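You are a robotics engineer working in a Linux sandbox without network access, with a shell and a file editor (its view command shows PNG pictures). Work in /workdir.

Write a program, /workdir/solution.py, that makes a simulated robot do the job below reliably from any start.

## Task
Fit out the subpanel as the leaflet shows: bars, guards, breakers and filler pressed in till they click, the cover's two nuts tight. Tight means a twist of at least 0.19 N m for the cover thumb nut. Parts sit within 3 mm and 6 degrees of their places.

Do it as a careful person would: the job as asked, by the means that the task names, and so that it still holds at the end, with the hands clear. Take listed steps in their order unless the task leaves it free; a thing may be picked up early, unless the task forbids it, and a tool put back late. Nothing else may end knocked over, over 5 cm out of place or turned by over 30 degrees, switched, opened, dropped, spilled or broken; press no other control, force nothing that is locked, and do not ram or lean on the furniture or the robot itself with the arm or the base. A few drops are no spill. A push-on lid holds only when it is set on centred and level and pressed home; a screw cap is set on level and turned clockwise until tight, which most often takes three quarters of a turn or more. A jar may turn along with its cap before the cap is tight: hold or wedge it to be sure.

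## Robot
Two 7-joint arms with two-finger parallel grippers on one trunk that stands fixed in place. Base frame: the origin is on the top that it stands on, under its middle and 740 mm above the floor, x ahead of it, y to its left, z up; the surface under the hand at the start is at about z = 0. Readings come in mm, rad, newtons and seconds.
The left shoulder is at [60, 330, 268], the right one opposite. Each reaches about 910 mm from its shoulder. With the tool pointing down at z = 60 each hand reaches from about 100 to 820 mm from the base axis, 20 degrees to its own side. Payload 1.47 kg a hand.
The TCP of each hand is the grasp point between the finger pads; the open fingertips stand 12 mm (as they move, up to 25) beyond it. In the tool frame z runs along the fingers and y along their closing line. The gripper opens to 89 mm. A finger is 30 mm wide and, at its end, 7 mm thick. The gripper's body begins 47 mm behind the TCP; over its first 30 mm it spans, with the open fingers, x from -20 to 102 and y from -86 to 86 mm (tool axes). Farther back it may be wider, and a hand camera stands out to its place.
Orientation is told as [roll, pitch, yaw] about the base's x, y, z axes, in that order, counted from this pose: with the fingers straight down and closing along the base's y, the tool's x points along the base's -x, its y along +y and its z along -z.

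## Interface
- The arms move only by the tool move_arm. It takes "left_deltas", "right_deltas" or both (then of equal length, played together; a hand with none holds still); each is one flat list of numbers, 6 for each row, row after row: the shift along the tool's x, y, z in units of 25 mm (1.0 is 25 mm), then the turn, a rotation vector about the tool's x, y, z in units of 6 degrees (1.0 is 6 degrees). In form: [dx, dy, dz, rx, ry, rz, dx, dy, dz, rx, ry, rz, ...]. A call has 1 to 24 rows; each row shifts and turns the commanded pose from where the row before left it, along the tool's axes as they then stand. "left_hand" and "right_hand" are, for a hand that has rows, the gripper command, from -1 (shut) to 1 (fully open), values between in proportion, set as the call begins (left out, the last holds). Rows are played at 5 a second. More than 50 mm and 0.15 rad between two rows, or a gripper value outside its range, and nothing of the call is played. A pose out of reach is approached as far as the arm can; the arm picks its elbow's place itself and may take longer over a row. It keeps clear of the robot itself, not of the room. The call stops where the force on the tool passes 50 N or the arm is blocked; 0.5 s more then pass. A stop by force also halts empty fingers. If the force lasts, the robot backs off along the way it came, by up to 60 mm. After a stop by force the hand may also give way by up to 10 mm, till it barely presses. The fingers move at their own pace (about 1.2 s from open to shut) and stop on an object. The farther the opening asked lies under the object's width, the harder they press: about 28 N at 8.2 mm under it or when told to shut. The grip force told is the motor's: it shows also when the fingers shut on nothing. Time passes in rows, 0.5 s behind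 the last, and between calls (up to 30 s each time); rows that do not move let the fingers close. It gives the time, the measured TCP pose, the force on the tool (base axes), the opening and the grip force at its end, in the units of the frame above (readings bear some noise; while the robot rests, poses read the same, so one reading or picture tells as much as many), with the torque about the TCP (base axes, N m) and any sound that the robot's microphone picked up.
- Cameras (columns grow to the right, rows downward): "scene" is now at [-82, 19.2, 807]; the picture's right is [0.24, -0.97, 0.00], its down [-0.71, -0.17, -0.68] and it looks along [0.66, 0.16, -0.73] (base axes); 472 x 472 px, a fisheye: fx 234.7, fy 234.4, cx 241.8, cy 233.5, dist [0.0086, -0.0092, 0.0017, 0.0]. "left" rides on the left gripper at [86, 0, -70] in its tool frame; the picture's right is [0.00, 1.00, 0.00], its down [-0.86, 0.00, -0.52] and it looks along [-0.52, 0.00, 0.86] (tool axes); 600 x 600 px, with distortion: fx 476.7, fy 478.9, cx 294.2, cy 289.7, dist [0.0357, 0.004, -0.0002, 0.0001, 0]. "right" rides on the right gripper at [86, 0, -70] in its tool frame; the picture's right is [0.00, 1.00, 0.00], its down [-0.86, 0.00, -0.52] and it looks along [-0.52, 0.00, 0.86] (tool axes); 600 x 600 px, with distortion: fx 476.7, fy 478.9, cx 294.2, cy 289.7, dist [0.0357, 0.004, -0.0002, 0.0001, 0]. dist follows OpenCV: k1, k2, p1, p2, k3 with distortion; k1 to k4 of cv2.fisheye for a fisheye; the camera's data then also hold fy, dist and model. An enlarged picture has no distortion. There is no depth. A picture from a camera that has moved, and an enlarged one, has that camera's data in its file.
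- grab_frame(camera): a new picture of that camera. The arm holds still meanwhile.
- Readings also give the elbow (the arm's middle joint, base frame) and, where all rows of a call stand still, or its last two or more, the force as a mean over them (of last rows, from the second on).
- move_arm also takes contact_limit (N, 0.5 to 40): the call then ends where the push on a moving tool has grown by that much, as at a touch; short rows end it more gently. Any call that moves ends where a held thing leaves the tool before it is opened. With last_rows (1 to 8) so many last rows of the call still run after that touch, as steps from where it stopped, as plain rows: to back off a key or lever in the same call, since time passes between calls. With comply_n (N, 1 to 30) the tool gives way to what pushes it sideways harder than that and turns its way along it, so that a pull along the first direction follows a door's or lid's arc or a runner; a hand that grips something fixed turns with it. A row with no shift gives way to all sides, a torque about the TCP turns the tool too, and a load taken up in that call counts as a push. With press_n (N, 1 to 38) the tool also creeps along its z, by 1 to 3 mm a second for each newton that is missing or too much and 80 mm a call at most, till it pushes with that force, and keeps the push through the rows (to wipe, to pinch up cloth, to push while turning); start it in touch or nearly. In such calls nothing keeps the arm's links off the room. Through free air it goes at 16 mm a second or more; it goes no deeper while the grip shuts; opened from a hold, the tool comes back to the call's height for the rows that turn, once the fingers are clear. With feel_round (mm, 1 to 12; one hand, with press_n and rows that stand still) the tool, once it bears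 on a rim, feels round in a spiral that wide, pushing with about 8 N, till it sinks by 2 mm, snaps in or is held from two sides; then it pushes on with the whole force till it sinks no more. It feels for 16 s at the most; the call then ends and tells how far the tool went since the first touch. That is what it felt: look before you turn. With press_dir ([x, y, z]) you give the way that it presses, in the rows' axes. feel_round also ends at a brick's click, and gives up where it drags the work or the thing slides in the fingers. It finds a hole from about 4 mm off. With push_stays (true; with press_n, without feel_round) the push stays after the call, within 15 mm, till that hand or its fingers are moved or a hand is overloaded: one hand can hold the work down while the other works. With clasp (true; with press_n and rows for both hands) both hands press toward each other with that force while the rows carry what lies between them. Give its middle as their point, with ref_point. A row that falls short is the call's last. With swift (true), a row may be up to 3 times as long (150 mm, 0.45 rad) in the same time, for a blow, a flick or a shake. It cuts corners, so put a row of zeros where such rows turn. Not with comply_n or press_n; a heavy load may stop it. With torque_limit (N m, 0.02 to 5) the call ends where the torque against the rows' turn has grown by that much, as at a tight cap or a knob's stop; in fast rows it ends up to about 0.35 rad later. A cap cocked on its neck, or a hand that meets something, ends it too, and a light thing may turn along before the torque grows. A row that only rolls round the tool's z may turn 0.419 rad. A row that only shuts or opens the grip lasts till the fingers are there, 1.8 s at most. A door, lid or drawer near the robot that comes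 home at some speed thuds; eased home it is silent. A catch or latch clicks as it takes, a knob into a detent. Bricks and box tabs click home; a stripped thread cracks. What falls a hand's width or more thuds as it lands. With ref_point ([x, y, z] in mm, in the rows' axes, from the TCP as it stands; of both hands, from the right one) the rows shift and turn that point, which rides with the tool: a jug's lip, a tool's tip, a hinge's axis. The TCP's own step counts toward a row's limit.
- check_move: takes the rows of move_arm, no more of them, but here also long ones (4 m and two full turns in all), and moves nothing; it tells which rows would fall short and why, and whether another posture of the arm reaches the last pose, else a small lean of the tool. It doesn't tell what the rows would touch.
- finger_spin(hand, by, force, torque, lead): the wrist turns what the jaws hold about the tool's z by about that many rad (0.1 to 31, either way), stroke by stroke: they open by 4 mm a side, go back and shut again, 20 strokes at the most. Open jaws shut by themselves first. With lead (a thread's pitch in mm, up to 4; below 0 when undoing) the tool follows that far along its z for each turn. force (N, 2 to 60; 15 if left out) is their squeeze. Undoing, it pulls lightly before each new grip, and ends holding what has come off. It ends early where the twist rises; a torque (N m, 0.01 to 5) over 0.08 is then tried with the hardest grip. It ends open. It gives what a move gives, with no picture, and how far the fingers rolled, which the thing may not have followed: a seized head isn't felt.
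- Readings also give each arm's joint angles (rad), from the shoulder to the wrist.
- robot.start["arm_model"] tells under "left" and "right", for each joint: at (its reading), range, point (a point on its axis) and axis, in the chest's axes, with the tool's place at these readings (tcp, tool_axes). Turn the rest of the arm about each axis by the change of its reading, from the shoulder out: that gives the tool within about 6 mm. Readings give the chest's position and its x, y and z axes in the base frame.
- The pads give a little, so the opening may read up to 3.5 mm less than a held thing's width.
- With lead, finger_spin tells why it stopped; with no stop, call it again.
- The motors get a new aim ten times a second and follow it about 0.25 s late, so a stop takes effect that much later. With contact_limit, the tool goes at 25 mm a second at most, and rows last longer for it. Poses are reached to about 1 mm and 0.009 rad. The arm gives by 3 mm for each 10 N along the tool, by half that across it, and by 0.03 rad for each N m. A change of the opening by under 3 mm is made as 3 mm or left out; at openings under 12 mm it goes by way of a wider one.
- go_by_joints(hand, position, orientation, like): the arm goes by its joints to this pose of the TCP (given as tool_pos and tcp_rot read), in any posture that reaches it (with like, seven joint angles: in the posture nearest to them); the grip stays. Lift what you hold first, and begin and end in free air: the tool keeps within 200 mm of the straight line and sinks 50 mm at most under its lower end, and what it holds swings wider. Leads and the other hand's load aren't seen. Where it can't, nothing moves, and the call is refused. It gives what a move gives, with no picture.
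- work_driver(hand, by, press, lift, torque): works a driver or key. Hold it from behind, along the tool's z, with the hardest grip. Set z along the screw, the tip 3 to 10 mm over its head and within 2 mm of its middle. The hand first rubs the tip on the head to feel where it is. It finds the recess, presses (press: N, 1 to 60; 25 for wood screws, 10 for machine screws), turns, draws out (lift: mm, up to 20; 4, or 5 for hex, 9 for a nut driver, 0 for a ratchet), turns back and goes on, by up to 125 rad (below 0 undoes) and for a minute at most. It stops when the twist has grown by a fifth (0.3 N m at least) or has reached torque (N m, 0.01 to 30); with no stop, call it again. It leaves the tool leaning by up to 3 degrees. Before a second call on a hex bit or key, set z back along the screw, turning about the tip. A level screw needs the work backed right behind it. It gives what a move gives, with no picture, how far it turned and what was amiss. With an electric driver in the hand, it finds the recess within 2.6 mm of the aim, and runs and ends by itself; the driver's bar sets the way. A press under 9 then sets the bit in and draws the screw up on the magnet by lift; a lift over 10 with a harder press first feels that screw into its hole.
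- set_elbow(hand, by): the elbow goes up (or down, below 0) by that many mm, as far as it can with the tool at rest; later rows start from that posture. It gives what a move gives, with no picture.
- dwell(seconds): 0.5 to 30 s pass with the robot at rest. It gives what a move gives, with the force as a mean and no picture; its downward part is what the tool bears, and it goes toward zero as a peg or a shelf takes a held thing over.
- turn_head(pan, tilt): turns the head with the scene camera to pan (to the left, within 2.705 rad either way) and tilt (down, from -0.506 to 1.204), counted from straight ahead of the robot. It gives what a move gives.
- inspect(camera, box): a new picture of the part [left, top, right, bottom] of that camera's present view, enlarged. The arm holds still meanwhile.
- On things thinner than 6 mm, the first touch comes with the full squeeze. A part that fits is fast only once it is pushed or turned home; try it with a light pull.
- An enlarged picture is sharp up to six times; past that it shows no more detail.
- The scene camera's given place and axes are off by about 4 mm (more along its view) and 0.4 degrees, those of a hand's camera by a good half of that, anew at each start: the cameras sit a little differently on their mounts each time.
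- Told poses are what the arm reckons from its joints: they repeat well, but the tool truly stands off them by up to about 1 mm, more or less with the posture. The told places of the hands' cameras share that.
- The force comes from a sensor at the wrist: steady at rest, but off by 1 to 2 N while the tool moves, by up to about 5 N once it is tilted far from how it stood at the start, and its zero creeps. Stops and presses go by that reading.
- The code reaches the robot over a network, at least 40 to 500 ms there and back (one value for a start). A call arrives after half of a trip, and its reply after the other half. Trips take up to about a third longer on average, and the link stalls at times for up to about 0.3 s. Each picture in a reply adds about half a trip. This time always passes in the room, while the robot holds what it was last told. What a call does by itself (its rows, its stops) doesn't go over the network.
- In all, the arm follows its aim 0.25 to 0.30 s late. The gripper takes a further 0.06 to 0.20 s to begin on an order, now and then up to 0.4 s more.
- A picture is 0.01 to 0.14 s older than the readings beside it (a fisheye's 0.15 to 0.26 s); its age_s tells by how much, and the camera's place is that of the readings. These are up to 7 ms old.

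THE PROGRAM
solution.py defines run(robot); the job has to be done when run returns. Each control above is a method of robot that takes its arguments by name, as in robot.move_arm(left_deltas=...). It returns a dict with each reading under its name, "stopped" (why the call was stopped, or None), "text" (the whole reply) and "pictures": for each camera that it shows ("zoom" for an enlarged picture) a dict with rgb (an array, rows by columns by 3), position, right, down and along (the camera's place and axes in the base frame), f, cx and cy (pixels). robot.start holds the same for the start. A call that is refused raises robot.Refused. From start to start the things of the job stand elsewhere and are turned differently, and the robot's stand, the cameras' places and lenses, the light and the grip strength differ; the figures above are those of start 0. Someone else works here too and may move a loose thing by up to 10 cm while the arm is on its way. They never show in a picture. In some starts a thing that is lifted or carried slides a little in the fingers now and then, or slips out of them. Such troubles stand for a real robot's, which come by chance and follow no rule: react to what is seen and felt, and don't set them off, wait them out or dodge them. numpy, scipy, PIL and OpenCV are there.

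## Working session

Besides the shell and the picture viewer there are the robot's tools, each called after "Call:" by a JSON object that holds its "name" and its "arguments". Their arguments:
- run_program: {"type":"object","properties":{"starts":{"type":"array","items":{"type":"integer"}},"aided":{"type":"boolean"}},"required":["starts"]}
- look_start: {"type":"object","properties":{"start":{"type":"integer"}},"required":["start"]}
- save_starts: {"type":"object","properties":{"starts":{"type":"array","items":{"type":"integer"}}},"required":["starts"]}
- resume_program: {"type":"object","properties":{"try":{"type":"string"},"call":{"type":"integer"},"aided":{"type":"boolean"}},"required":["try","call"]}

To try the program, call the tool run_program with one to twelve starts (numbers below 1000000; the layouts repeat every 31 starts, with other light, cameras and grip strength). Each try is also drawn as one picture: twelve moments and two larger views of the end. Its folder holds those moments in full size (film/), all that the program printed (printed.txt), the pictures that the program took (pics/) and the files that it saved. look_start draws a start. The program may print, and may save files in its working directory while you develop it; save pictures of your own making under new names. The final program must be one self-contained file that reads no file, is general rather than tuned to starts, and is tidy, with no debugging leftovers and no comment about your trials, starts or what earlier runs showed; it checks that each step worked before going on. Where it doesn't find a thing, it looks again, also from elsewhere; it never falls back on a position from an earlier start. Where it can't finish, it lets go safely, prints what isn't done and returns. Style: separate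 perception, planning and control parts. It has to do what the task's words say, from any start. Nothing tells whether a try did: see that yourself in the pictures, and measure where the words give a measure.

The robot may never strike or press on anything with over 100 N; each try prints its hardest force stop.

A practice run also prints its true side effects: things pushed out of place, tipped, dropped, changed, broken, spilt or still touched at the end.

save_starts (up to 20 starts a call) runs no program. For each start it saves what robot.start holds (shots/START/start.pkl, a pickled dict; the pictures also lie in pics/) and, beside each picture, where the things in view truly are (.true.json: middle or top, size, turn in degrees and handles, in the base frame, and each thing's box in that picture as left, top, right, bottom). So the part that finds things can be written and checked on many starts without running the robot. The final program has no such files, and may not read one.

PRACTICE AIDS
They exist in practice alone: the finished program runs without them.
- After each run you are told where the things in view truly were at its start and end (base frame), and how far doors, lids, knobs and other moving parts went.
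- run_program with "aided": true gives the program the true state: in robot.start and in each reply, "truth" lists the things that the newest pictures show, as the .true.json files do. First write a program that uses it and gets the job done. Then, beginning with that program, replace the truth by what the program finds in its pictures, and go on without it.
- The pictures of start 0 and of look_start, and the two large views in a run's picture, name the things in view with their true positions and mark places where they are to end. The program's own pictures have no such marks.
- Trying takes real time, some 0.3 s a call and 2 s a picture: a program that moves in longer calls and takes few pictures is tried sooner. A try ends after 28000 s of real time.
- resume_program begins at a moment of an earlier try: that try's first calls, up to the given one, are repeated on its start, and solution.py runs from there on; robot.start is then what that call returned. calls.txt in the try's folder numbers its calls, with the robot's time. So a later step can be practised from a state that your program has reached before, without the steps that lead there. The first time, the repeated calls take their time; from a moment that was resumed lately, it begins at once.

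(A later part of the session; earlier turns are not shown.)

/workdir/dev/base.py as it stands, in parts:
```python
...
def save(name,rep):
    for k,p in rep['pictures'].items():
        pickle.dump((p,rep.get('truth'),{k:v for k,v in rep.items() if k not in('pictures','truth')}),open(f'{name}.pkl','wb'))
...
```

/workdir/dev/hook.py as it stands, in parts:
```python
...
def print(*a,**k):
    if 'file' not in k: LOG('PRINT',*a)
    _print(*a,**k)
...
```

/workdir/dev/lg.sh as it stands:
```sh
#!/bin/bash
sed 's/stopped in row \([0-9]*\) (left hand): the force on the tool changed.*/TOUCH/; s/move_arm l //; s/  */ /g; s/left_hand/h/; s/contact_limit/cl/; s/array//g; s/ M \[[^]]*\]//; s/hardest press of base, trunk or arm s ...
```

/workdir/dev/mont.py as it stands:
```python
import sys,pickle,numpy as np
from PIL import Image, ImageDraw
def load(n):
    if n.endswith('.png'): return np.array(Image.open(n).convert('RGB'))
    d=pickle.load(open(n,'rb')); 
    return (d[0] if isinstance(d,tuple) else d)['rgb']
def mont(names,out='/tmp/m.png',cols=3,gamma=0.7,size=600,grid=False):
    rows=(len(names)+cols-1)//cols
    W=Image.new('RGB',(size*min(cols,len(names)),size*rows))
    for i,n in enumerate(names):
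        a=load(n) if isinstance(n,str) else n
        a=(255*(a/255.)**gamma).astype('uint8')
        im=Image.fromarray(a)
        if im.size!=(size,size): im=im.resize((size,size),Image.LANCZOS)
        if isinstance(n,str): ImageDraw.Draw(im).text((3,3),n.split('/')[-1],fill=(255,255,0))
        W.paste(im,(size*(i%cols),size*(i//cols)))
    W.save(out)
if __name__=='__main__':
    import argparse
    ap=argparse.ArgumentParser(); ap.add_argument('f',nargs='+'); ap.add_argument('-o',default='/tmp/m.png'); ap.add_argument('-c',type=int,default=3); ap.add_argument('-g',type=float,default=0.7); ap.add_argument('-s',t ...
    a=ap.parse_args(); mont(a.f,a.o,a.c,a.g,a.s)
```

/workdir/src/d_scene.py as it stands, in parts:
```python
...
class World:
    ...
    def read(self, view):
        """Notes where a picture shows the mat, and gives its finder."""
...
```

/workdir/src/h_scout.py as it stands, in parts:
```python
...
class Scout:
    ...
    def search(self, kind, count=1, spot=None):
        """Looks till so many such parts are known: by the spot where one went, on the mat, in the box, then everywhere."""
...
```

```bash
cd /workdir; dev/lg.sh 035_start58 | sed -n '1,/FAILED/p' | grep  "MOVE\|pregrasp.* 6 merit\|REPLAN\|PRINT\|in hand\|identify.*bar\|calib" | cut -c1-200 | head -60; dev/lg.sh 035_start58 | sed -n '/STEP far nut/,/STEP near nut/p' | cut -c1-220 | head -60
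```

```text
[29 80s 270] calib [ 3.9 1.68 -2.66 1.84 -1.72 -0.91 3.15 3.53 2.41] sup 0.65 4 [0.02 0.02 0. 0.29 0.17 0.05]
[43 105s 391] identify 0.83 ground bar rest 1 [172.53 535.78]
[45 105s 408] identify 0.69 neutral bar rest 0 [286.64 638.41]
[55 133s 529] MOVE ground bar left from [161.39 541.81 6.5 ] r1 rest 2 lean -7>83 w 16/30 to [461.98 6.02 36. ]
[60 151s 551] pregrasp ground bar 6 merit 0.93 moved [-0.59 0.06 0.92] 1.1
[69 168s 612] in hand ground bar [-0.28 0.03 -0.4 0.09 -0.17 0.02] sup 0.81 seen 40 [0.12 0.13 0.29]
[75 176s 646] MOVE ground bar left from [456. 12. 36.] r2 rest 0 lean 52>-38 w 13/27 to [440. 44. 0.]
[82 190s 680] pregrasp ground bar 6 merit 0.66 moved [-0.74 1.86 0.08] 2.1
[82 190s 681] REPLAN ground bar
[84 190s 691] MOVE ground bar left from [455.94 13.28 36. ] r2 rest 0 lean -30>60 w 13/27 to [440. 44. 0.]
[91 205s 725] pregrasp ground bar 6 merit 0.44 moved [ 1.69 -1.77 0.73] 2.6
[91 205s 725] REPLAN ground bar
[93 205s 737] MOVE ground bar left from [457.35 11.87 36. ] r2 rest 0 lean 53>-38 w 13/27 to [440. 44. 0.]
[100 219s 771] pregrasp ground bar 6 merit 0.66 moved [-2.34 1.7 0.13] 3.0
[100 219s 771] REPLAN ground bar
[102 219s 781] MOVE ground bar left from [455.67 13.02 36. ] r2 rest 0 lean -30>60 w 13/27 to [440. 44. 0.]
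[109 233s 813] pregrasp ground bar 6 merit 0.44 moved [ 2. -1.52 0.59] 2.6
[109 233s 814] REPLAN ground bar
[111 233s 827] MOVE ground bar left from [457.47 11.75 36. ] r2 rest 0 lean 53>-38 w 13/27 to [440. 44. 0.]
[118 248s 860] pregrasp ground bar 6 merit 0.62 moved [-2.06 2.11 0.04] 3.0
[118 248s 861] REPLAN ground bar
[120 248s 874] MOVE ground bar left from [456.01 13.26 36. ] r2 rest 0 lean -30>60 w 13/27 to [440. 44. 0.]
[127 263s 908] pregrasp ground bar 6 merit 0.44 moved [ 1.21 -1.64 0.56] 2.1
[127 263s 908] REPLAN ground bar
[129 263s 924] MOVE ground bar left from [456.93 11.93 36. ] r2 rest 0 lean 53>-38 w 13/27 to [440. 44. 0.]
[136 278s 959] pregrasp ground bar 6 merit 0.72 moved [-1.59 1.8 0.07] 2.5
[136 278s 960] REPLAN ground bar
[138 278s 971] MOVE ground bar left from [456.02 13.1 36. ] r2 rest 0 lean -30>60 w 13/27 to [440. 44. 0.]
[145 293s 1002] pregrasp ground bar 6 merit 0.44 moved [ 1.43 -1.57 0.52] 2.2
[145 293s 1003] REPLAN ground bar
[147 293s 1016] MOVE ground bar left from [457.19 11.88 36. ] r2 rest 0 lean 53>-38 w 13/27 to [440. 44. 0.]
[154 308s 1045] pregrasp ground bar 6 merit 0.62 moved [-1.79 1.76 0.03] 2.5
[154 308s 1045] REPLAN ground bar
[156 308s 1059] MOVE ground bar left from [456.07 13.03 36. ] r2 rest 0 lean -30>60 w 13/27 to [440. 44. 0.]
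[163 322s 1089] pregrasp ground bar 6 merit 0.43 moved [ 1.42 -1.6 0.58] 2.3
[163 322s 1090] REPLAN ground bar
[165 322s 1102] MOVE ground bar left from [457.14 11.84 36. ] r2 rest 0 lean 53>-38 w 13/27 to [440. 44. 0.]
[172 337s 1136] pregrasp ground bar 6 merit 0.61 moved [-1.96 1.64 0.03] 2.6
[172 337s 1136] REPLAN ground bar
[174 337s 1147] MOVE ground bar left from [455.79 12.91 36. ] r2 rest 0 lean -30>60 w 13/27 to [440. 44. 0.]
[181 352s 1181] pregrasp ground bar 6 merit 0.44 moved [ 1.53 -1.29 0.63] 2.1
[181 352s 1181] REPLAN ground bar
[183 352s 1192] MOVE ground bar left from [457.23 11.67 36. ] r2 rest 0 lean 53>-38 w 13/27 to [440. 44. 0.]
[190 366s 1224] pregrasp ground bar 6 merit 0.64 moved [-1.78 1.95 -0.01] 2.7
[190 366s 1224] REPLAN ground bar
[192 366s 1237] MOVE ground bar left from [456.09 13.04 36. ] r2 rest 0 lean -30>60 w 13/27 to [440. 44. 0.]
[199 381s 1269] pregrasp ground bar 6 merit 0.44 moved [ 1.51 -1.61 0.57] 2.3
[199 381s 1270] REPLAN ground bar
[201 381s 1281] MOVE ground bar left from [457.31 11.79 36. ] r2 rest 0 lean 53>-38 w 13/27 to [440. 44. 0.]
[208 396s 1314] pregrasp ground bar 6 merit 0.71 moved [-1.92 1.8 0.08] 2.7
[208 396s 1315] REPLAN ground bar
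[210 396s 1325] MOVE ground bar left from [456.01 12.97 36. ] r2 rest 0 lean -30>60 w 13/27 to [440. 44. 0.]
[217 410s 1356] pregrasp ground bar 6 merit 0.44 moved [ 1.4 -1.29 0.49] 2.0
[217 410s 1356] REPLAN ground bar
[219 410s 1370] MOVE ground bar left from [457.25 11.74 36. ] r2 rest 0 lean 53>-38 w 13/27 to [440. 44. 0.]
[226 425s 1400] pregrasp ground bar 6 merit 0.60 moved [-1.88 1.76 0.05] 2.6
[226 425s 1401] REPLAN ground bar
[228 425s 1411] MOVE ground bar left from [456.01 12.88 36. ] r2 rest 0 lean -30>60 w 13/27 to [440. 44. 0.]
[235 440s 1444] pregrasp ground bar 6 merit 0.44 moved [ 1.86 -1.28 0.64] 2.4
[235 440s 1444] REPLAN ground bar
[812 1453s 4833] STEP far nut
[814 1453s 4840] MOVE nut left from [208.13 232.15 7. ] r0 rest 0 lean 7>7 w 24/38 to [376. 44. 0.]
[816 1459s 4849] {'h': -0.15} p [286.2 259.7 150.4] F [-0.4 0.6 -0.4] w 37.7 
[821 1470s 4878] {'cl': 8} p [207.3 232.3 49.4] F [-0.3 0.7 -0.4] w 37.7 
[824 1474s 4888] {'cl': 8} p [207.3 232.6 29.2] F [-0.7 0.6 -0.5] w 37.7 
[825 1475s 4892] {'h': -0.73} p [207.3 232.5 29.3] F [-0.8 0.7 -0.5] w 24.1 
[827 1478s 4904] REFUSED go_by_joints it found no way there; nothing moved {'position': ([410.38, 72.03, 214.02]), 'like': ([ 1.25, -0.34, -0.33, 2.67, 1.53, -0.26, -0.59])} [([ 1.56, -0.55, -0.55, 2.82, 2.59, -0.81, -1.
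[830 1482s 4923] REFUSED go_by_joints it found no way there; nothing moved {'position': ([380.7 , -25.06, 176.58]), 'like': ([ 0.93, -0.13, -0.09, 2.52, 0.47, 0.3 , 0.51])} [([ 1.19, -0.34, -0.27, 2.68, 1.53, -0.24, -0.5
[831 1482s 4924] REFUSED go_by_joints it found no way there; nothing moved {'position': ([394.27, -23.29, 202.31]), 'like': ([ 0.99, -0.18, -0.14, 2.56, 0.73, 0.17, 0.24])} [([ 1.19, -0.34, -0.27, 2.68, 1.53, -0.24, -0.5
[837 1492s 4963] {'cl': 8} p [376. 44. 42.5] F [-0.1 0.7 -1.2] w 23.5 
[838 1492s 4966] in hand nut [-1.38 -0.02 -1.48 0.03 -0.78 -0. ] sup 0.82 seen 18 [0.14 0.16 0.81]
[839 1494s 4972] {'cl': 8} p [377.2 45.2 35.8] F [-0.2 0.5 -1. ] w 23.5 
[840 1496s 4979] {'cl': 3} p [377.7 44.3 29.3] F [ 0. 0.7 -0.3] w 23.5 TOUCH
[840 1496s 4979] TOUCH True [0.62 0.03 2.31] False
[841 1498s 4983] {'h': -0.15} p [377.7 44.3 29.2] F [-0.2 0.9 -0.4] w 37.7 
[842 1499s 4986] STEP far nut
[844 1499s 4990] MOVE nut left from [376. 44. 7.] r0 final lean 0>0 w 24/38 to [386.99 144.75 70. ]
[848 1507s 5007] {'cl': 8} p [375.9 44.2 49.2] F [-0.2 0.4 -0.5] w 37.7 
[849 1507s 5010] pregrasp nut 6 merit 0.74 moved [0.86 0.16 0.02] 0.9
[849 1507s 5010] pregrasp nut 20 merit 0.74 moved [0.85 0.12 0.02] 0.9
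[851 1511s 5017] {'cl': 8} p [377.2 44.9 29.3] F [ 0. 0.6 -0.5] w 37.7 
[852 1512s 5021] {'h': -0.73} p [376.7 44.5 29.2] F [-0.4 0.6 -0.1] w 22.4 
[856 1519s 5052] {'cl': 8} p [386.8 145.2 115.4] F [-0.1 0.9 -0.4] w 22.1 
[857 1519s 5055] in hand nut [ 0.32 0.02 0.29 -0.01 -0.61 -0. ] sup 0.84 seen 16 [0.12 0.18 0.29]
[857 1519s 5055] box fit [ 0.52 0.88 2.1 2.21 -0.05 1.36] sup 0.60 seen 139
[861 1525s 5078] {'cl': 4} p [387.8 145.4 110.2] F [-0.6 1. 0.3] w 22.1 TOUCH
[861 1525s 5078] TOUCH True [ 0.3 0.31 11.9 ] False
[862 1527s 5083] {'h': -0.28} p [387.8 145.4 110.1] F [-0.3 0.8 -0.2] w 32.3 
[866 1552s 5201] finger_spin l {'by': 31, 'force': 15, 'torque': 0.26, 'lead': 1.0} p [386.3 137.2 108.7] F [-0.5 0.5 -0.5] w 14.3 {'fingers rolled': 4.887, 'strokes': 2} the grip shut on nothing
[867 1554s 5209] PRINT far nut: the part doesn't go home
[868 1559s 5230] {'h': 1.0} p [386.1 137.2 131.2] F [-0.3 0.4 -0.9] w 88.7 
[871 1561s 5242] identify -0.06 nut rest 1 [187.64 42.31]
[871 1561s 5242] reviewed [386.99 144.75 70. ] [('ground bar', 2, ([456.89, 10.66, 36. ]))] [('subpanel cover', [331.0, 259.0, 77.0], 0), ('neutral bar', [396.0, 320.0, 44.0], 0), ('lug guard', [396.0, 230.0, 48.0], 0), 
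[881 1593s 5354] RUMMAGE nut merit 0.44 [389.03 258.16 80.78] up [-0.84 -0.45 0.29] []
[886 1630s 5451] identify -0.81 main breaker rest 2 [ 43.13 538.97]
[887 1630s 5464] identify -0.47 filler rest 1 [-39.76 390.81]
[890 1644s 5497] identify -0.89 main breaker rest 1 [238.09 458.97]
[891 1644s 5513] identify -0.90 red breaker rest 1 [224.86 423.94]
[892 1644s 5531] identify -0.73 ground fault breaker rest 0 [208.54 394.15]
[901 1676s 5600] identify 0.71 nut rest 1 [180.58 42.91]
[901 1676s 5600] searched nut 2 [386.99 144.75 70. ]
[901 1676s 5600] STEP far nut
[903 1676s 5610] MOVE nut left from [225.59 720.4 7. ] r0 final lean 0>0 w 24/38 to [386.99 144.75 70. ]
[904 1684s 5620] {'h': -0.15} p [164.9 9.6 276. ] F [-0.3 0.6 -0.4] w 37.7 
[908 1695s 5650] {'cl': 8} p [225.7 720.4 49.1] F [ 0.1 0.5 -1. ] w 37.7 
[909 1695s 5653] pregrasp nut 6 merit 0.72 moved [-0.72 0.77 0.38] 1.1
[909 1695s 5653] pregrasp nut 20 merit 0.72 moved [-0.73 0.8 0.35] 1.1
[911 1698s 5660] {'cl': 8} p [224.8 721.5 29.6] F [-0.5 0.5 -0.6] w 37.7 
[912 1700s 5665] {'h': -0.73} p [224.7 721.4 29.7] F [-0.4 0.5 -0.5] w 22.8 
[917 1709s 5701] {'cl': 8} p [387. 144.9 115.6] F [-0.3 0.5 -1.2] w 22.8 
[918 1709s 5703] in hand nut [ 0.51 0.12 0.49 0.17 -0.27 0. ] sup 0.76 seen 16 [0.12 0.18 0.3 ]
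[918 1709s 5704] box fit [-0.59 -0.26 0.98 2.12 1.08 -1.36] sup 0.57 seen 193
[922 1715s 5729] {'cl': 4} p [387.2 144.8 105.8] F [-0.2 0.7 -0.5] w 22.4 TOUCH
[922 1715s 5729] TOUCH True [0.19 0.54 8.41] False
[923 1716s 5733] {'h': -0.28} p [387.1 144.8 105.7] F [-0.3 0.4 -0.8] w 32.3 
[927 1780s 5963] finger_spin l {'by': 31, 'force': 15, 'torque': 0.26, 'lead': 1.0} p [386. 144.8 103.8] F [-0.2 0.5 -1.5] w 34.3 {'fingers rolled': 15.708, 'strokes': 6} 
[928 1841s 6203] finger_spin l {'by': 31, 'force': 15, 'torque': 0.26, 'lead': 1.0} p [386.6 144.7 101.4] F [-0.2 0.5 -1.1] w 34.3 {'fingers rolled': 15.708, 'strokes': 6} 
[929 1885s 6397] finger_spin l {'by': 31, 'force': 15, 'torque': 0.26, 'lead': 1.0} p [386. 144.8 100.2] F [ 0. 0.5 -1.3] w 34.3 {'fingers rolled': 6.318, 'strokes': 5} the twist at the wrist rose to the torque asked for
[931 1887s 6405] off seat nut 0.7 sup 0.74
[931 1887s 6405] STEP near nut
```

```bash
cd /workdir; python3 - <<'EOF'
import re,glob
for f in sorted(glob.glob('runs/03[45]_start*/log.txt')):
    L=open(f).read().split('\n'); step=''
    for i,l in enumerate(L):
        if 'STEP' in l: step=l
        if 'nut' in step and 'TOUCH' in l and "'contact_limit': 4" in L[i-1]:
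            p=re.search(r'p \[([^\]]*)\].* w ([\d.]+)',L[i-1]); bf=[x for x in L[max(0,i-8):i] if 'box fit' in x][-1:]; ih=[x for x in L[max(0,i-8):i] if 'in hand' in x][-1:]
            sp=[re.search(r'p \[([^\]]*)\]',x).group(1).split()+[re.search(r"rolled': ([\d.]+)",x).group(1)] for x in L[i+1:i+8] if 'finger_spin' in x]
            print(f[5:16],p.group(1),'w',p.group(2),'T',l.split('TOUCH')[1][:26],'| box',bf and re.sub(' +',' ',bf[0].split('fit')[1][:19]+bf[0][-18:]),'| hand',ih and re.sub(' +',' ',ih[0].split('nut')[1][:19]),'| end',sp and sp[-1][:3],'%.0f'%sum(float(s[3]) for s in sp))
EOF
python3 dev/mont.py runs/035_start58/o0060_pre.jpg -h >/dev/null; python3 - <<'EOF'
from PIL import Image
fs=['/workdir/runs/035_start58/'+n for n in ('o0060_pre.jpg','o0082_pre.jpg','o0091_pre.jpg','o0857_box.jpg')]
W=Image.new('RGB',(1600,1600))
for k,f in enumerate(fs): W.paste(Image.open(f).resize((800,800)),(800*(k%2),800*(k//2)))
W.save('/tmp/m.png')
EOF
```

```text
034_start63 386.8 242.9 108.5 w 23.5 T  True [ 0.18 -0.16 10.94]  | box  [ 0.81 -0.22 1.54 sup 0.59 seen 153 | hand  [ 0.12 0.02 0.11 | end ['386.', '243.6', '99.'] 38
034_start63 260.  474.4 105.3 w 21.9 T  True [-0.62  0.34  9.25]  | box  [ 0.7 -1.31 -0.03 sup 0.64 seen 170 | hand  [ 0.19 -0.02 0.17 | end ['260.1', '475.7', '100.'] 38
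034_start66 336.2 293.7 105.8 w 22.0 T  True [ 0.07 -0.99  8.89]  | box  [-0.11 -0.16 0.56 sup 0.58 seen 141 | hand  [ 0.43 -0.45 0.43 | end ['336.3', '293.2', '101.5'] 38
034_start71 385.1 243.9 105.5 w 22.1 T  True [0.24 0.01 9.51] Fal | box  [-0.03 0.26 -0.08 sup 0.61 seen 172 | hand  [ 0.18 -0.13 0.16 | end ['386.', '243.9', '95.4'] 38
034_start71 260.6 476.4 108.9 w 23.5 T  True [-0.11  0.32 12.56]  | box  [ 0.57 -0.07 0.13 sup 0.71 seen 139 | hand  [ 0.3 -0.17 0.29 | end ['259.9', '476.', '99.1'] 39
035_start15  385.4 -157.3  106.2 w 23.2 T  True [-0.24  0.74  8.65]  | box  [ 0.23 -0.34 1.44 sup 0.56 seen 181 | hand  [ 0.23 0.1 0.21 | end ['385.2', '-156.8', '103.2'] 38
035_start15 260.4  75.5 109.  w 22.3 T  True [-0.06 -0.99 12.51]  | box  [ 0.03 2.1 0.06] sup 0.54 seen 74 | hand  [ 0.52 0.05 0.51 | end ['260.3', '75.8', '98.3'] 38
035_start52  386.4 -255.3  105.9 w 23.5 T  True [-0.43 -0.76 10.25]  | box  [-0.83 -0.11 0.15 sup 0.59 seen 133 | hand  [-0.42 -0.16 -0.38 | end ['385.4', '-256.3', '98.7'] 38
035_start54 385.2 244.2 108.6 w 23.7 T  True [-0.65  0.15 11.91]  | box  [0.23 0.03 0.2 1. sup 0.62 seen 172 | hand  [ 0.68 -0.09 0.58 | end ['386.1', '244.6', '98.6'] 37
035_start54 261.4 475.2 109.5 w 23.7 T  True [-0.2   0.45 12.17]  | box  [ 1.22 -1.07 1.47] sup 0.54 seen 72 | hand  [-0.04 -0.15 -0.04 | end ['259.6', '476.4', '98.7'] 38
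035_start57 385.1 143.7 105.6 w 22.0 T  True [-0.13  0.02  9.48]  | box  [ 0.25 0.29 0.67 sup 0.60 seen 185 | hand  [-0.49 0.08 -0.44 | end ['385.7', '143.4', '96.'] 37
035_start57 259.5 376.6 108.1 w 24.0 T  True [-0.46  0.06 11.15]  | box  [-0.22 0.38 0.71 sup 0.78 seen 103 | hand  [ 0.37 0.16 0.33 | end ['259.7', '375.5', '105.'] 5
035_start58 387.8 145.4 110.2 w 22.1 T  True [ 0.3   0.31 11.9 ]  | box  [ 0.52 0.88 2.1 sup 0.60 seen 139 | hand  [ 0.32 0.02 0.29 | end ['386.3', '137.2', '108.7'] 5
035_start58 387.2 144.8 105.8 w 22.4 T  True [0.19 0.54 8.41] Fal | box  [-0.59 -0.26 0.98 sup 0.57 seen 193 | hand  [ 0.51 0.12 0.49 | end ['386.', '144.8', '100.2'] 38
035_start58 259.6 376.3 108.9 w 22.4 T  True [-1.    0.32 11.05]  | box  [-0.05 -0.82 1.53] sup 0.66 seen 70 | hand  [ 0.45 0.04 0.4  | end ['259.6', '375.7', '99.4'] 38
035_start59  385.9 -255.8  107.2 w 23.7 T  True [ 0.42 -0.06 10.24]  | box  [-0.75 -0.04 0.5 sup 0.62 seen 173 | hand  [ 0.54 -0.28 0.55 | end ['386.6', '-255.3', '100.8'] 38
035_start59 260.4 -26.  107.8 w 22.4 T  True [-0.03  0.66 11.55]  | box  [ 1.57 -1.15 -0.6 sup 0.67 seen 163 | hand  [ 0.88 -0.15 0.94 | end ['259.9', '-23.9', '98.2'] 38
035_start60  386.1 -256.3  107.5 w 24.1 T  True [ 0.27 -0.12 12.01]  | box  [-0.11 0.55 -0.1 sup 0.47 seen 171 | hand  [-0.3 0.2 -0.3  | end ['385.9', '-255.7', '100.7'] 38
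035_start60 261.9 -25.2 108.5 w 22.1 T  True [-0.29  0.54 11.83]  | box  [ 2.47 -0.93 -0.03 sup 0.65 seen 152 | hand  [ 0.8 0.31 0.79 | end ['261.', '-23.5', '97.9'] 38
035_start61  385.7 -106.2  105.6 w 22.8 T  True [ 0.05 -0.19  8.73]  | box  [ 0.2 -0.04 0.45 sup 0.59 seen 180 | hand  [ 0.54 0.24 0.5  | end ['385.8', '-106.4', '98.3'] 38
035_start61 260.4 126.  109.1 w 22.0 T  True [-0.17  0.09 13.17]  | box  [ 0.15 -0.13 -0.13] sup 0.70 seen 75 | hand  [ 0.17 0.06 0.15 | end ['259.7', '126.', '101.4'] 18
035_start61 259.8 125.8 106.  w 22.0 T  True [-0.65  0.28 10.05]  | box  [ 0.05 -0.4 -0.05] sup 0.70 seen 75 | hand  [-0.05 0.01 -0.05 | end ['260.2', '125.9', '97.1'] 38
035_start62 385.9 345.3 105.8 w 21.9 T  True [ 0.21 -0.61  9.2 ]  | box  [-0.1 0.82 -0.09 sup 0.55 seen 152 | hand  [ 0.82 -0.04 0.77 | end ['386.4', '343.8', '99.5'] 37
035_start62 260.2 576.1 105.4 w 21.9 T  True [0.94 0.34 8.15] Fal | box  [-0.63 -0.22 1.12] sup 0.66 seen 73 | hand  [ 0.27 -0.14 0.22 | end ['260.5', '575.8', '101.2'] 38
035_start64  386.8 -105.9  105.3 w 22.8 T  True [ 0.57 -0.13  8.09]  | box  [-0.04 -0.2 0.49 sup 0.67 seen 199 | hand  [ 0.88 0.22 0.81 | end ['386.1', '-105.9', '98.8'] 38
035_start64 259.4 126.1 106.  w 22.5 T  True [-0.33 -0.04 10.18]  | box  [ 0.74 -0.33 -0.21 sup 0.72 seen 153 | hand  [ 0.15 0.22 0.13 | end ['260.', '125.8', '98.3'] 38
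```

View /tmp/m.png

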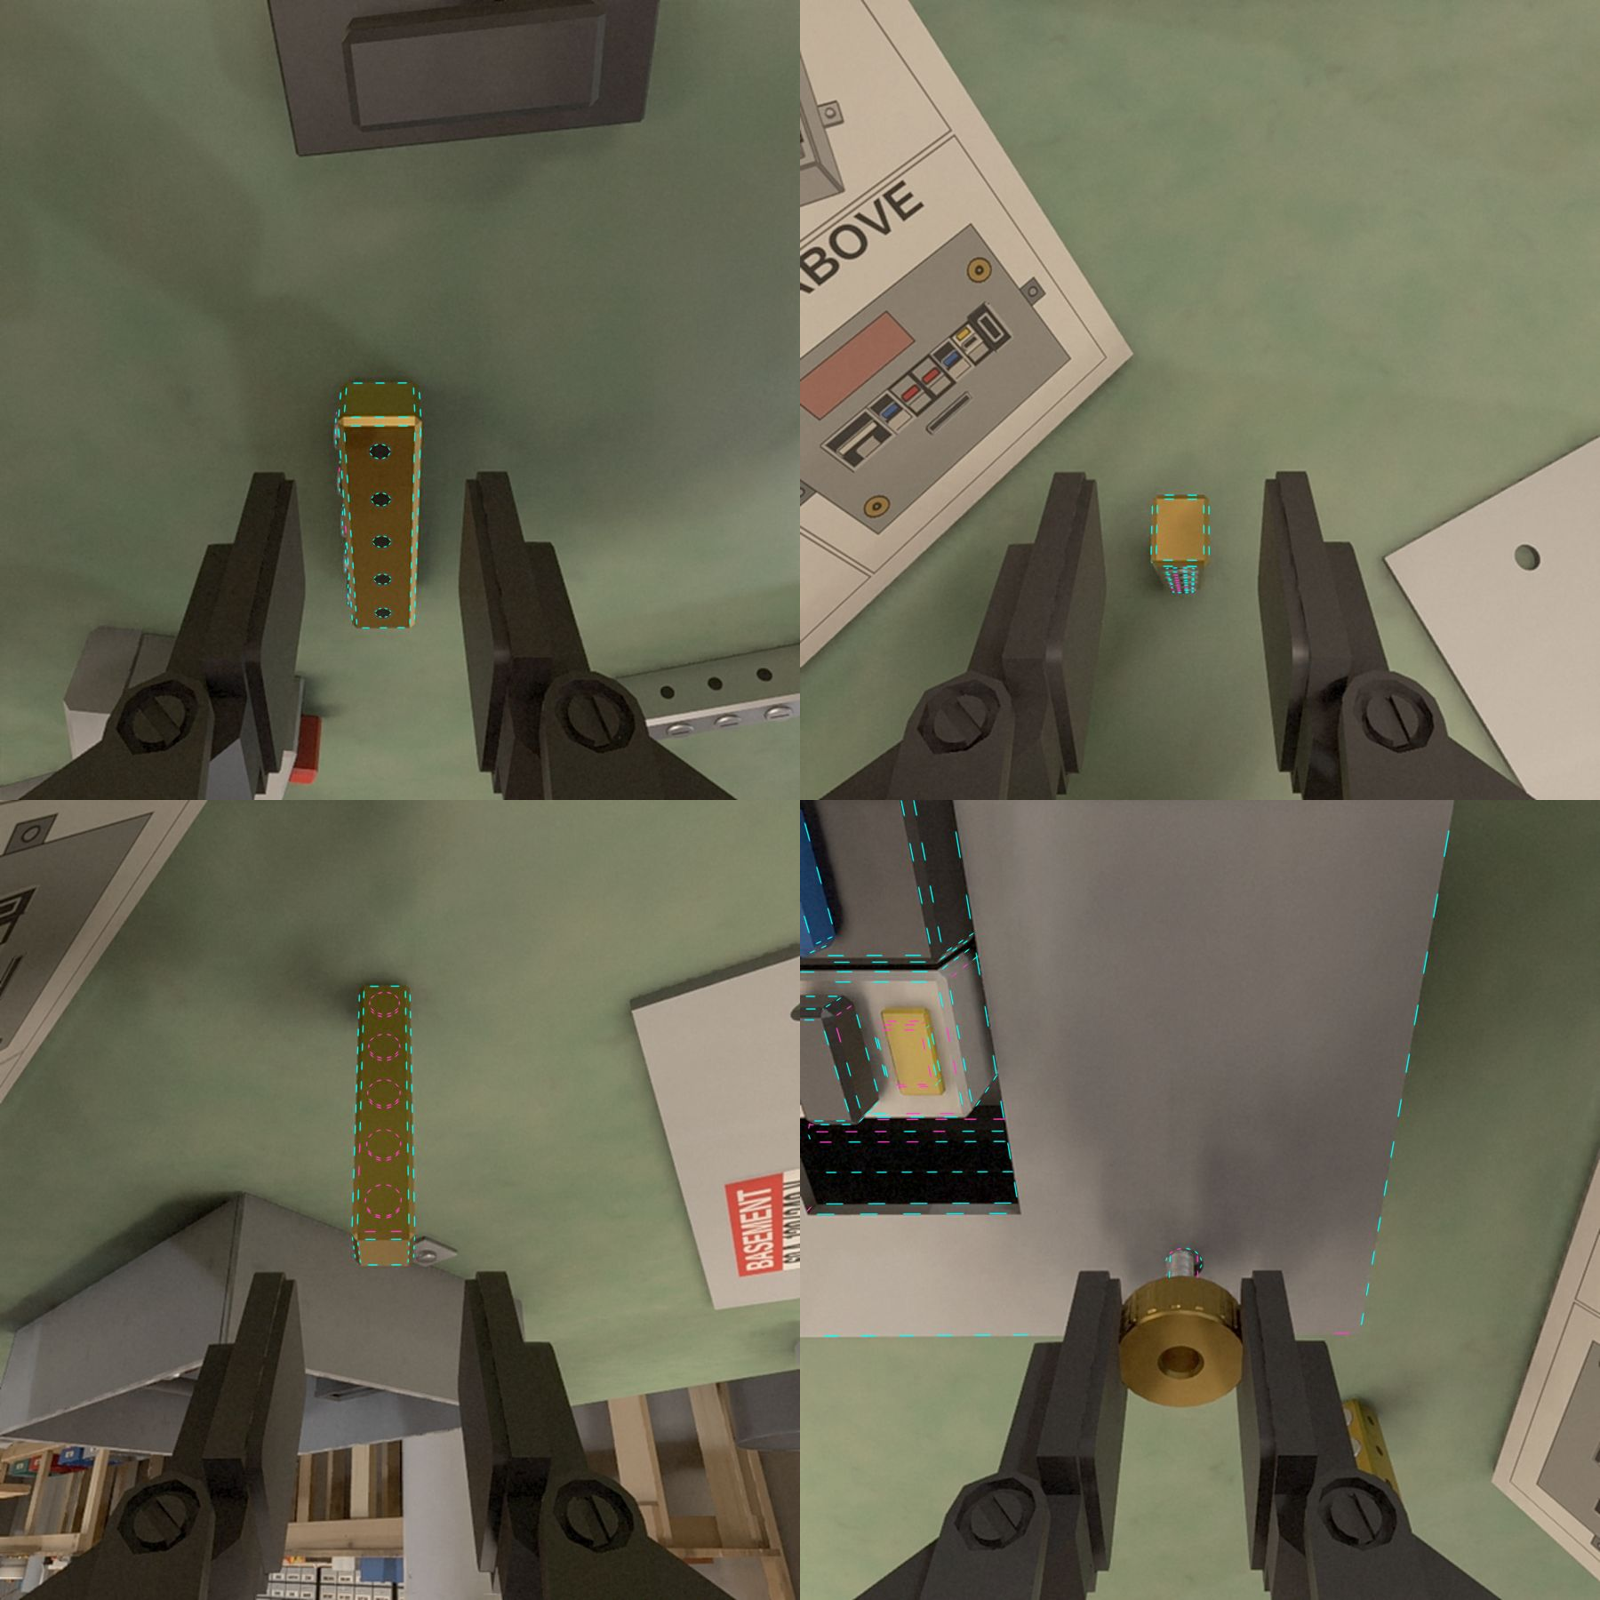

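```bash
cd /workdir; c(){ dev/lg.sh $1 | grep -B$3 -A$4 -m1 "$2" | grep -v "pregrasp.* \(20\|3\) merit" | cut -c1-250; echo; }; c 035_start61 "pose is out of reach" 5 3; c 035_start60 "didn't shut" 12 22; c 035_start158 "in the way" 10 12; c 035_start57 "PRINT near nut" 10 14
```

```text
[505 944s 3051] {'h': 0.08} p [329.5 -27.2 90. ] F [ 0.1 -0.3 0.5] w 48.4 
[506 945s 3054] STEP red breaker in bay 4
[508 945s 3070] MOVE red breaker left from [169.85 216.92 12. ] r1 rest 0 lean -23>67 w 72/86 to [552. 316. 0.]
[509 952s 3075] {'h': 0.93} p [329.2 -27. 111.7] F [0.1 0.1 0.8] w 86.4 
[513 958s 3092] check left hand would fall short: row 1 (row 1: the arm would meet the robot's body; short by 14.0 mm and 0.0 rad; no clear posture reaches the last pose from here; it does with the tool turned by [-0.07, 0
[513 958s 3092] PRINT red breaker in bay 4: a pose is out of reach
[513 958s 3092] STEP red breaker in bay 4
[514 958s 3106] check left hand would fall short: row 1 (row 1: the arm would meet the robot's body; short by 23.0 mm and 0.105 rad; no clear posture reaches the last pose from here; it does with the tool turned by [0.122,
[516 958s 3109] check left hand would fall short: row 1 (row 1: the arm would meet the robot's body; short by 23.0 mm and 0.105 rad; no clear posture reaches the last pose from here; it does with the tool turned by [0.122,

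[723 1466s 5068] finger_spin r {'by': 31, 'force': 15, 'torque': 0.26, 'lead': 1.0} p [261.3 -23.6 98.4] F [-1.6 -0.6 0. ] w 34.3 {'fingers rolled': 16.406, 'strokes': 6} 
[724 1491s 5167] finger_spin r {'by': 31, 'force': 15, 'torque': 0.26, 'lead': 1.0} p [261. -23.5 97.9] F [-1.4 -0.8 -0.3] w 34.3 {'fingers rolled': 2.566, 'strokes': 3} the twist at the wrist rose to the torque asked for
[726 1492s 5173] off seat nut 2.2 sup 0.68
[726 1492s 5173] STEP filler
[728 1498s 5193] MISS [0.65 2.28 0.37] F [-1.5 -0.7 0.1] 
[731 1501s 5202] MOVE filler left from [ 60.58 215.49 9. ] r0 rest 0 lean -0>-0 w 24/38 to [264. 76. 0.]
[737 1514s 5234] {'cl': 8} p [ 54.3 192.2 53.2] F [-0.1 -0.3 -0.3] w 36.3 
[738 1514s 5235] pregrasp filler 6 merit 0.57 moved [-0.3 0.42 -0.48] 0.9
[740 1516s 5242] {'cl': 8} p [ 53.7 192.4 30. ] F [ 0.1 -0.3 -0.1] w 36.3 
[741 1518s 5246] {'h': -0.73} p [ 53.9 191.8 31.3] F [ 0.1 -0.3 5.8] w 11.9 
[742 1520s 5252] {'h': -0.15} p [ 53.9 192. 31.4] F [ 0.5 -0.2 -0.2] w 38.0 
[743 1520s 5254] PRINT filler: the fingers didn't shut on the part
[745 1526s 5270] {'h': 1.0} p [ 53.6 191.6 141.9] F [ 0. -0.1 -0.6] w 88.8 
[751 1536s 5300] identify 0.84 filler rest 0 [ 60.8 215.58]
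[751 1536s 5300] reviewed [ 60.27 215.91 9. ] [('filler', 0, ([ 61.12, 215.73, 9. ]))] [('filler plate', [61.0, 216.0, 9.0], 0)]
[751 1536s 5300] STEP filler
[753 1536s 5310] MOVE filler left from [ 61.12 215.73 9. ] r0 rest 0 lean -7>-7 w 12/26 to [264. 76. 0.]
[754 1542s 5316] {'h': -0.42} p [ 92.9 197. 235.6] F [ 0.1 -0.3 -0.6] w 25.7 
[758 1549s 5333] REFUSED go_by_joints it found no way there; nothing moved {'position': ([ 60.24, 212.56, 158.01]), 'like': ([ 2.54, -0.65, -0.59, 2.77, 2.79, -1.09, -2.73])} [([ 2. , -0.45, -0.38, 2.54, 1.93, -0.43, -2.74])]
[760 1550s 5337] REFUSED go_by_joints it found no way there; nothing moved {'position': ([ 60.24, 212.56, 158.01]), 'like': ([ 2.54, -0.65, -0.59, 2.77, 2.79, -1.09, -2.73])} [([ 2.26, -0.55, -0.48, 2.66, 2.36, -0.75, -2.73])]
[762 1552s 5340] REFUSED go_by_joints it found no way there; nothing moved {'position': ([ 60.24, 212.56, 158.01]), 'like': ([ 2.54, -0.65, -0.59, 2.77, 2.79, -1.09, -2.73])} [([ 2.39, -0.6 , -0.53, 2.72, 2.57, -0.92, -2.73])]
[764 1552s 5343] REFUSED go_by_joints it found no way there; nothing moved {'position': ([ 60.24, 212.56, 158.01]), 'like': ([ 2.54, -0.65, -0.59, 2.77, 2.79, -1.09, -2.73])} [([ 2.45, -0.62, -0.55, 2.75, 2.68, -1. , -2.74])]
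[766 1553s 5345] REFUSED go_by_joints it found no way there; nothing moved {'position': ([ 60.24, 212.56, 158.01]), 'like': ([ 2.54, -0.65, -0.59, 2.77, 2.79, -1.09, -2.73])} [([ 2.47, -0.63, -0.56, 2.76, 2.75, -1.04, -2.75])]
[766 1553s 5345] PRINT filler: the robot refused a move: it found no way there; nothing moved
[766 1553s 5345] STEP filler
[768 1553s 5352] MOVE filler left from [ 61.12 215.73 9. ] r0 rest 0 lean 0>-0 w 12/26 to [264. 76. 0.]
[771 1560s 5365] {'cl': 8} p [ 57.4 201.2 53.9] F [ 0. -0.2 0.1] w 25.7 
[772 1560s 5366] pregrasp filler 6 merit 0.52 moved [-0.34 0.82 0.2 ] 1.0
[774 1563s 5373] {'cl': 8} p [ 57.4 202. 37.3] F [ 0. -0.1 -0.1] w 25.7 
[775 1564s 5377] {'h': -1.0} p [ 57.4 202. 37.3] F [ 0. -0.1 -0.2] w 11.9 
[778 1569s 5398] REFUSED go_by_joints it found no way there; nothing moved {'position': ([209.93, -77.24, 214.57]), 'like': ([ 1.39, -0.41, -0.17, 2.72, 0.84, 0.25, -0.75])} [([ 1.89, -0.53, -0.34, 2.77, 1.75, -0.28, -1.67])]
[783 1577s 5429] {'cl': 8} p [274.6 65. 49.5] F [ 0. -0.4 -0.2] w 11.9 
[784 1577s 5431] in hand filler [ 0.36 0.11 0.34 -0.05 -0.62 -0.28] sup 0.62 seen 23 [0.21 0.2 0.29]

[163 311s 1141] {'cl': 8} p [335.7 181.5 30.5] F [ 0.3 0.1 -0.1] w 30.0 
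[164 312s 1145] {'h': -0.91} p [335.7 181.5 30.5] F [0. 0.4 0. ] w 16.1 
[168 322s 1186] {'cl': 8} p [543.1 290.7 77.6] F [-0.4 0.7 0.3] w 16.1 TOUCH
[170 324s 1195] {'h': -0.91} p [543. 290.8 107.4] F [ 0. 0.6 -0.8] w 16.1 
[174 334s 1234] {'cl': 8} p [335. 182.5 46.3] F [ 0.5 0. -0.6] w 16.1 
[175 334s 1236] in hand neutral bar [-0.56 0.05 -0.73 0.11 0.05 0.01] sup 0.69 seen 61 [0.1 0.09 0.27]
[176 336s 1242] {'cl': 8} p [335. 182.3 36. ] F [ 0.2 0.4 -0.7] w 16.1 
[177 338s 1247] {'cl': 3} p [334.8 182.5 30.5] F [-0.1 0.7 -0.4] w 16.1 TOUCH
[177 338s 1247] TOUCH True [-0.82 1.1 3.57] True
[178 339s 1251] {'h': -0.33} p [334.7 182.5 30.5] F [0.2 0.6 0.2] w 30.0 
[179 340s 1254] PRINT neutral bar: something is in the way
[181 345s 1267] {'h': 1.0} p [335.4 182.8 96.1] F [-0.6 0.3 -0.4] w 88.3 
[184 347s 1281] identify 0.58 ground fault breaker rest 1 [577.86 274.11]
[185 347s 1287] identify 0.59 ground fault breaker rest 1 [570.19 278.52]
[185 347s 1287] reviewed [542.51 290.54 65.09] [('blue breaker', 1, ([444.96, 281.64, 12. ])), ('guard', 0, ([487.6 , 387.04, 9.5 ])), ('main breaker', 1, ([466.47, 163.18, 25. ])), ('ground fault breaker', 1, ([570.01, 278.6 , 12. ]))] [('lug guard'
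[185 347s 1287] STEP neutral bar
[187 347s 1312] MOVE neutral bar left from [333.85 184.52 6.5 ] r1 rest 2 lean -7>83 w 16/30 to [592.16 382.19 50. ]
[188 360s 1320] {'h': -0.33} p [510.2 308.9 235.3] F [ 0. 0.4 -0.6] w 29.5 
[191 365s 1331] {'cl': 8} p [335.3 181.3 49.4] F [ 0.1 0.1 -0.5] w 29.5 
[192 365s 1333] pregrasp neutral bar 6 merit 0.75 moved [-0.8 0.99 1.25] 1.8

[809 1608s 5256] REFUSED go_by_joints it found no way there; nothing moved {'position': ([557.61, 536.61, 259.38]), 'like': ([-1.05, -0.06, 0.43, 2.29, -1.69, -0.18, 2.48])} [([-0.93, 0.13, 0.2 , 2.11, -1.01, 0.22, 2.49])]
[815 1617s 5284] {'cl': 8} p [261. 376.1 115.5] F [ 0.4 -0.8 -0.3] w 24.0 
[816 1617s 5286] in hand nut [ 0.37 0.16 0.33 0.11 -0.44 -0. ] sup 0.81 seen 18 [0.12 0.16 0.29]
[816 1617s 5287] box fit [-0.22 0.38 0.71 -1.71 -0.95 -1.36] sup 0.78 seen 103
[819 1621s 5301] {'cl': 4} p [259.5 376.6 108.1] F [ 0.1 -1.2 0.4] w 24.0 TOUCH
[819 1621s 5301] TOUCH True [-0.46 0.06 11.15] False
[820 1623s 5305] {'h': -0.28} p [260.7 376.8 108.3] F [ 0.4 -1. 0.1] w 32.0 
[824 1670s 5452] finger_spin l {'by': 31, 'force': 15, 'torque': 0.26, 'lead': 1.0} p [259.7 375.5 105. ] F [ 0.4 -0.7 -0.1] w 22.4 {'fingers rolled': 5.445, 'strokes': 7} the arm has no room for the strokes
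[825 1671s 5458] {} p [261. 373.5 127.5] F [ 0.7 -0.8 -0.2] w 0.0 stopped in row 3 : the held thing left the tool
[825 1671s 5458] MISS [ 1.3 -2. 0.5] F [ 0.7 -0.8 -0.2] 
[825 1671s 5458] PRINT near nut: stopped in row 3 : the held thing left the tool
[826 1676s 5473] {'h': 1.0} p [261. 373.6 127.1] F [ 0.4 -0.6 -0.1] w 88.8 
[831 1684s 5493] reviewed [261. 373.5 127.5] [] [('subpanel cover', [330.0, 260.0, 77.0], 0), ('neutral bar', [396.0, 320.0, 44.0], 0), ('ground bar', [264.0, 225.0, 44.0], 0), ('main breaker', [330.0, 336.0, 55.0], 0), ('blue-handled breaker', [330.
[845 1716s 5600] RUMMAGE nut merit 0.96 [260.37 376.34 82.09] up [0.01 0.02 1. ] [('cover thumb nut', [260.0, 376.0, 82.0], 0)]
[845 1716s 5600] searched nut 1 [261. 373.5 127.5]
[845 1716s 5600] STEP near nut
[845 1716s 5601] FINISH nut
[846 1736s 5646] {'h': -0.28} p [282.2 269.3 229.6] F [ 0.6 -0.4 0.2] w 31.6 
[848 1738s 5652] {'cl': 8} p [261.1 375.9 138.8] F [ 0.6 -0.7 0.2] w 31.6 
[849 1738s 5655] box fit [-0.79 0.24 0.51 0.87 -0.54 0.61] sup 0.64 seen 113
[850 1742s 5662] {'cl': 8} p [260.2 375.8 105.2] F [ 0.4 -0.4 0.2] w 31.6 
[854 1807s 5871] finger_spin l {'by': 31, 'force': 15, 'torque': 0.26, 'lead': 1.0} p [261.4 375.8 102.6] F [ 0.5 -0.3 0.1] w 36.0 {'fingers rolled': 17.453, 'strokes': 7} 
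[855 1878s 6130] finger_spin l {'by': 31, 'force': 15, 'torque': 0.26, 'lead': 1.0} p [260.4 375.9 98.4] F [ 0.8 -0.7 -0.1] w 36.4 {'fingers rolled': 15.08, 'strokes': 7} the twist at the wrist rose to the torque asked for
[857 1879s 6136] off seat nut 0.6 sup 0.68
[857 1879s 6136] STEP filler
```

```bash
cd /workdir; wc -l src/*.py; ls dev; ls tries 2>/dev/null | tail -20; ls
```

```text
   178 src/a_geometry.py
   220 src/b_models.py
   184 src/c_matching.py
   435 src/d_scene.py
   158 src/d_tumbled.py
    77 src/e_kinematics.py
   478 src/f_planner.py
   211 src/g_control.py
   207 src/h_scout.py
   208 src/i_handling.py
   134 src/j_job.py
  2490 total
base.py
build.py
carry.py
data.py
dev_list.py
dev_list2.py
dimfit.py
drops.py
ed.py
exp1.py
exp10.py
exp11.py
exp12.py
exp12_full.py
exp13.py
exp2.py
exp3.py
exp4.py
exp5.py
exp6.py
exp7.py
exp8.py
exp9.py
hook.py
ids.py
kin.py
lg.sh
lib.py
mock.py
mockall.sh
mont.py
pic.py
sweep.py
t_detect.py
t_hand.py
t_leaf.py
t_pick.py
t_plan.py
t_rests.py
t_rum.py
t_why.py
tri.py
x_ctl.py
xbuild.sh
data
dev
mockout
pics
runs
shots
solution.py
src
src_bak1
src_bak2
src_bak3
src_bak4
src_bak5
src_bak6
src_bak7
start0
states
```

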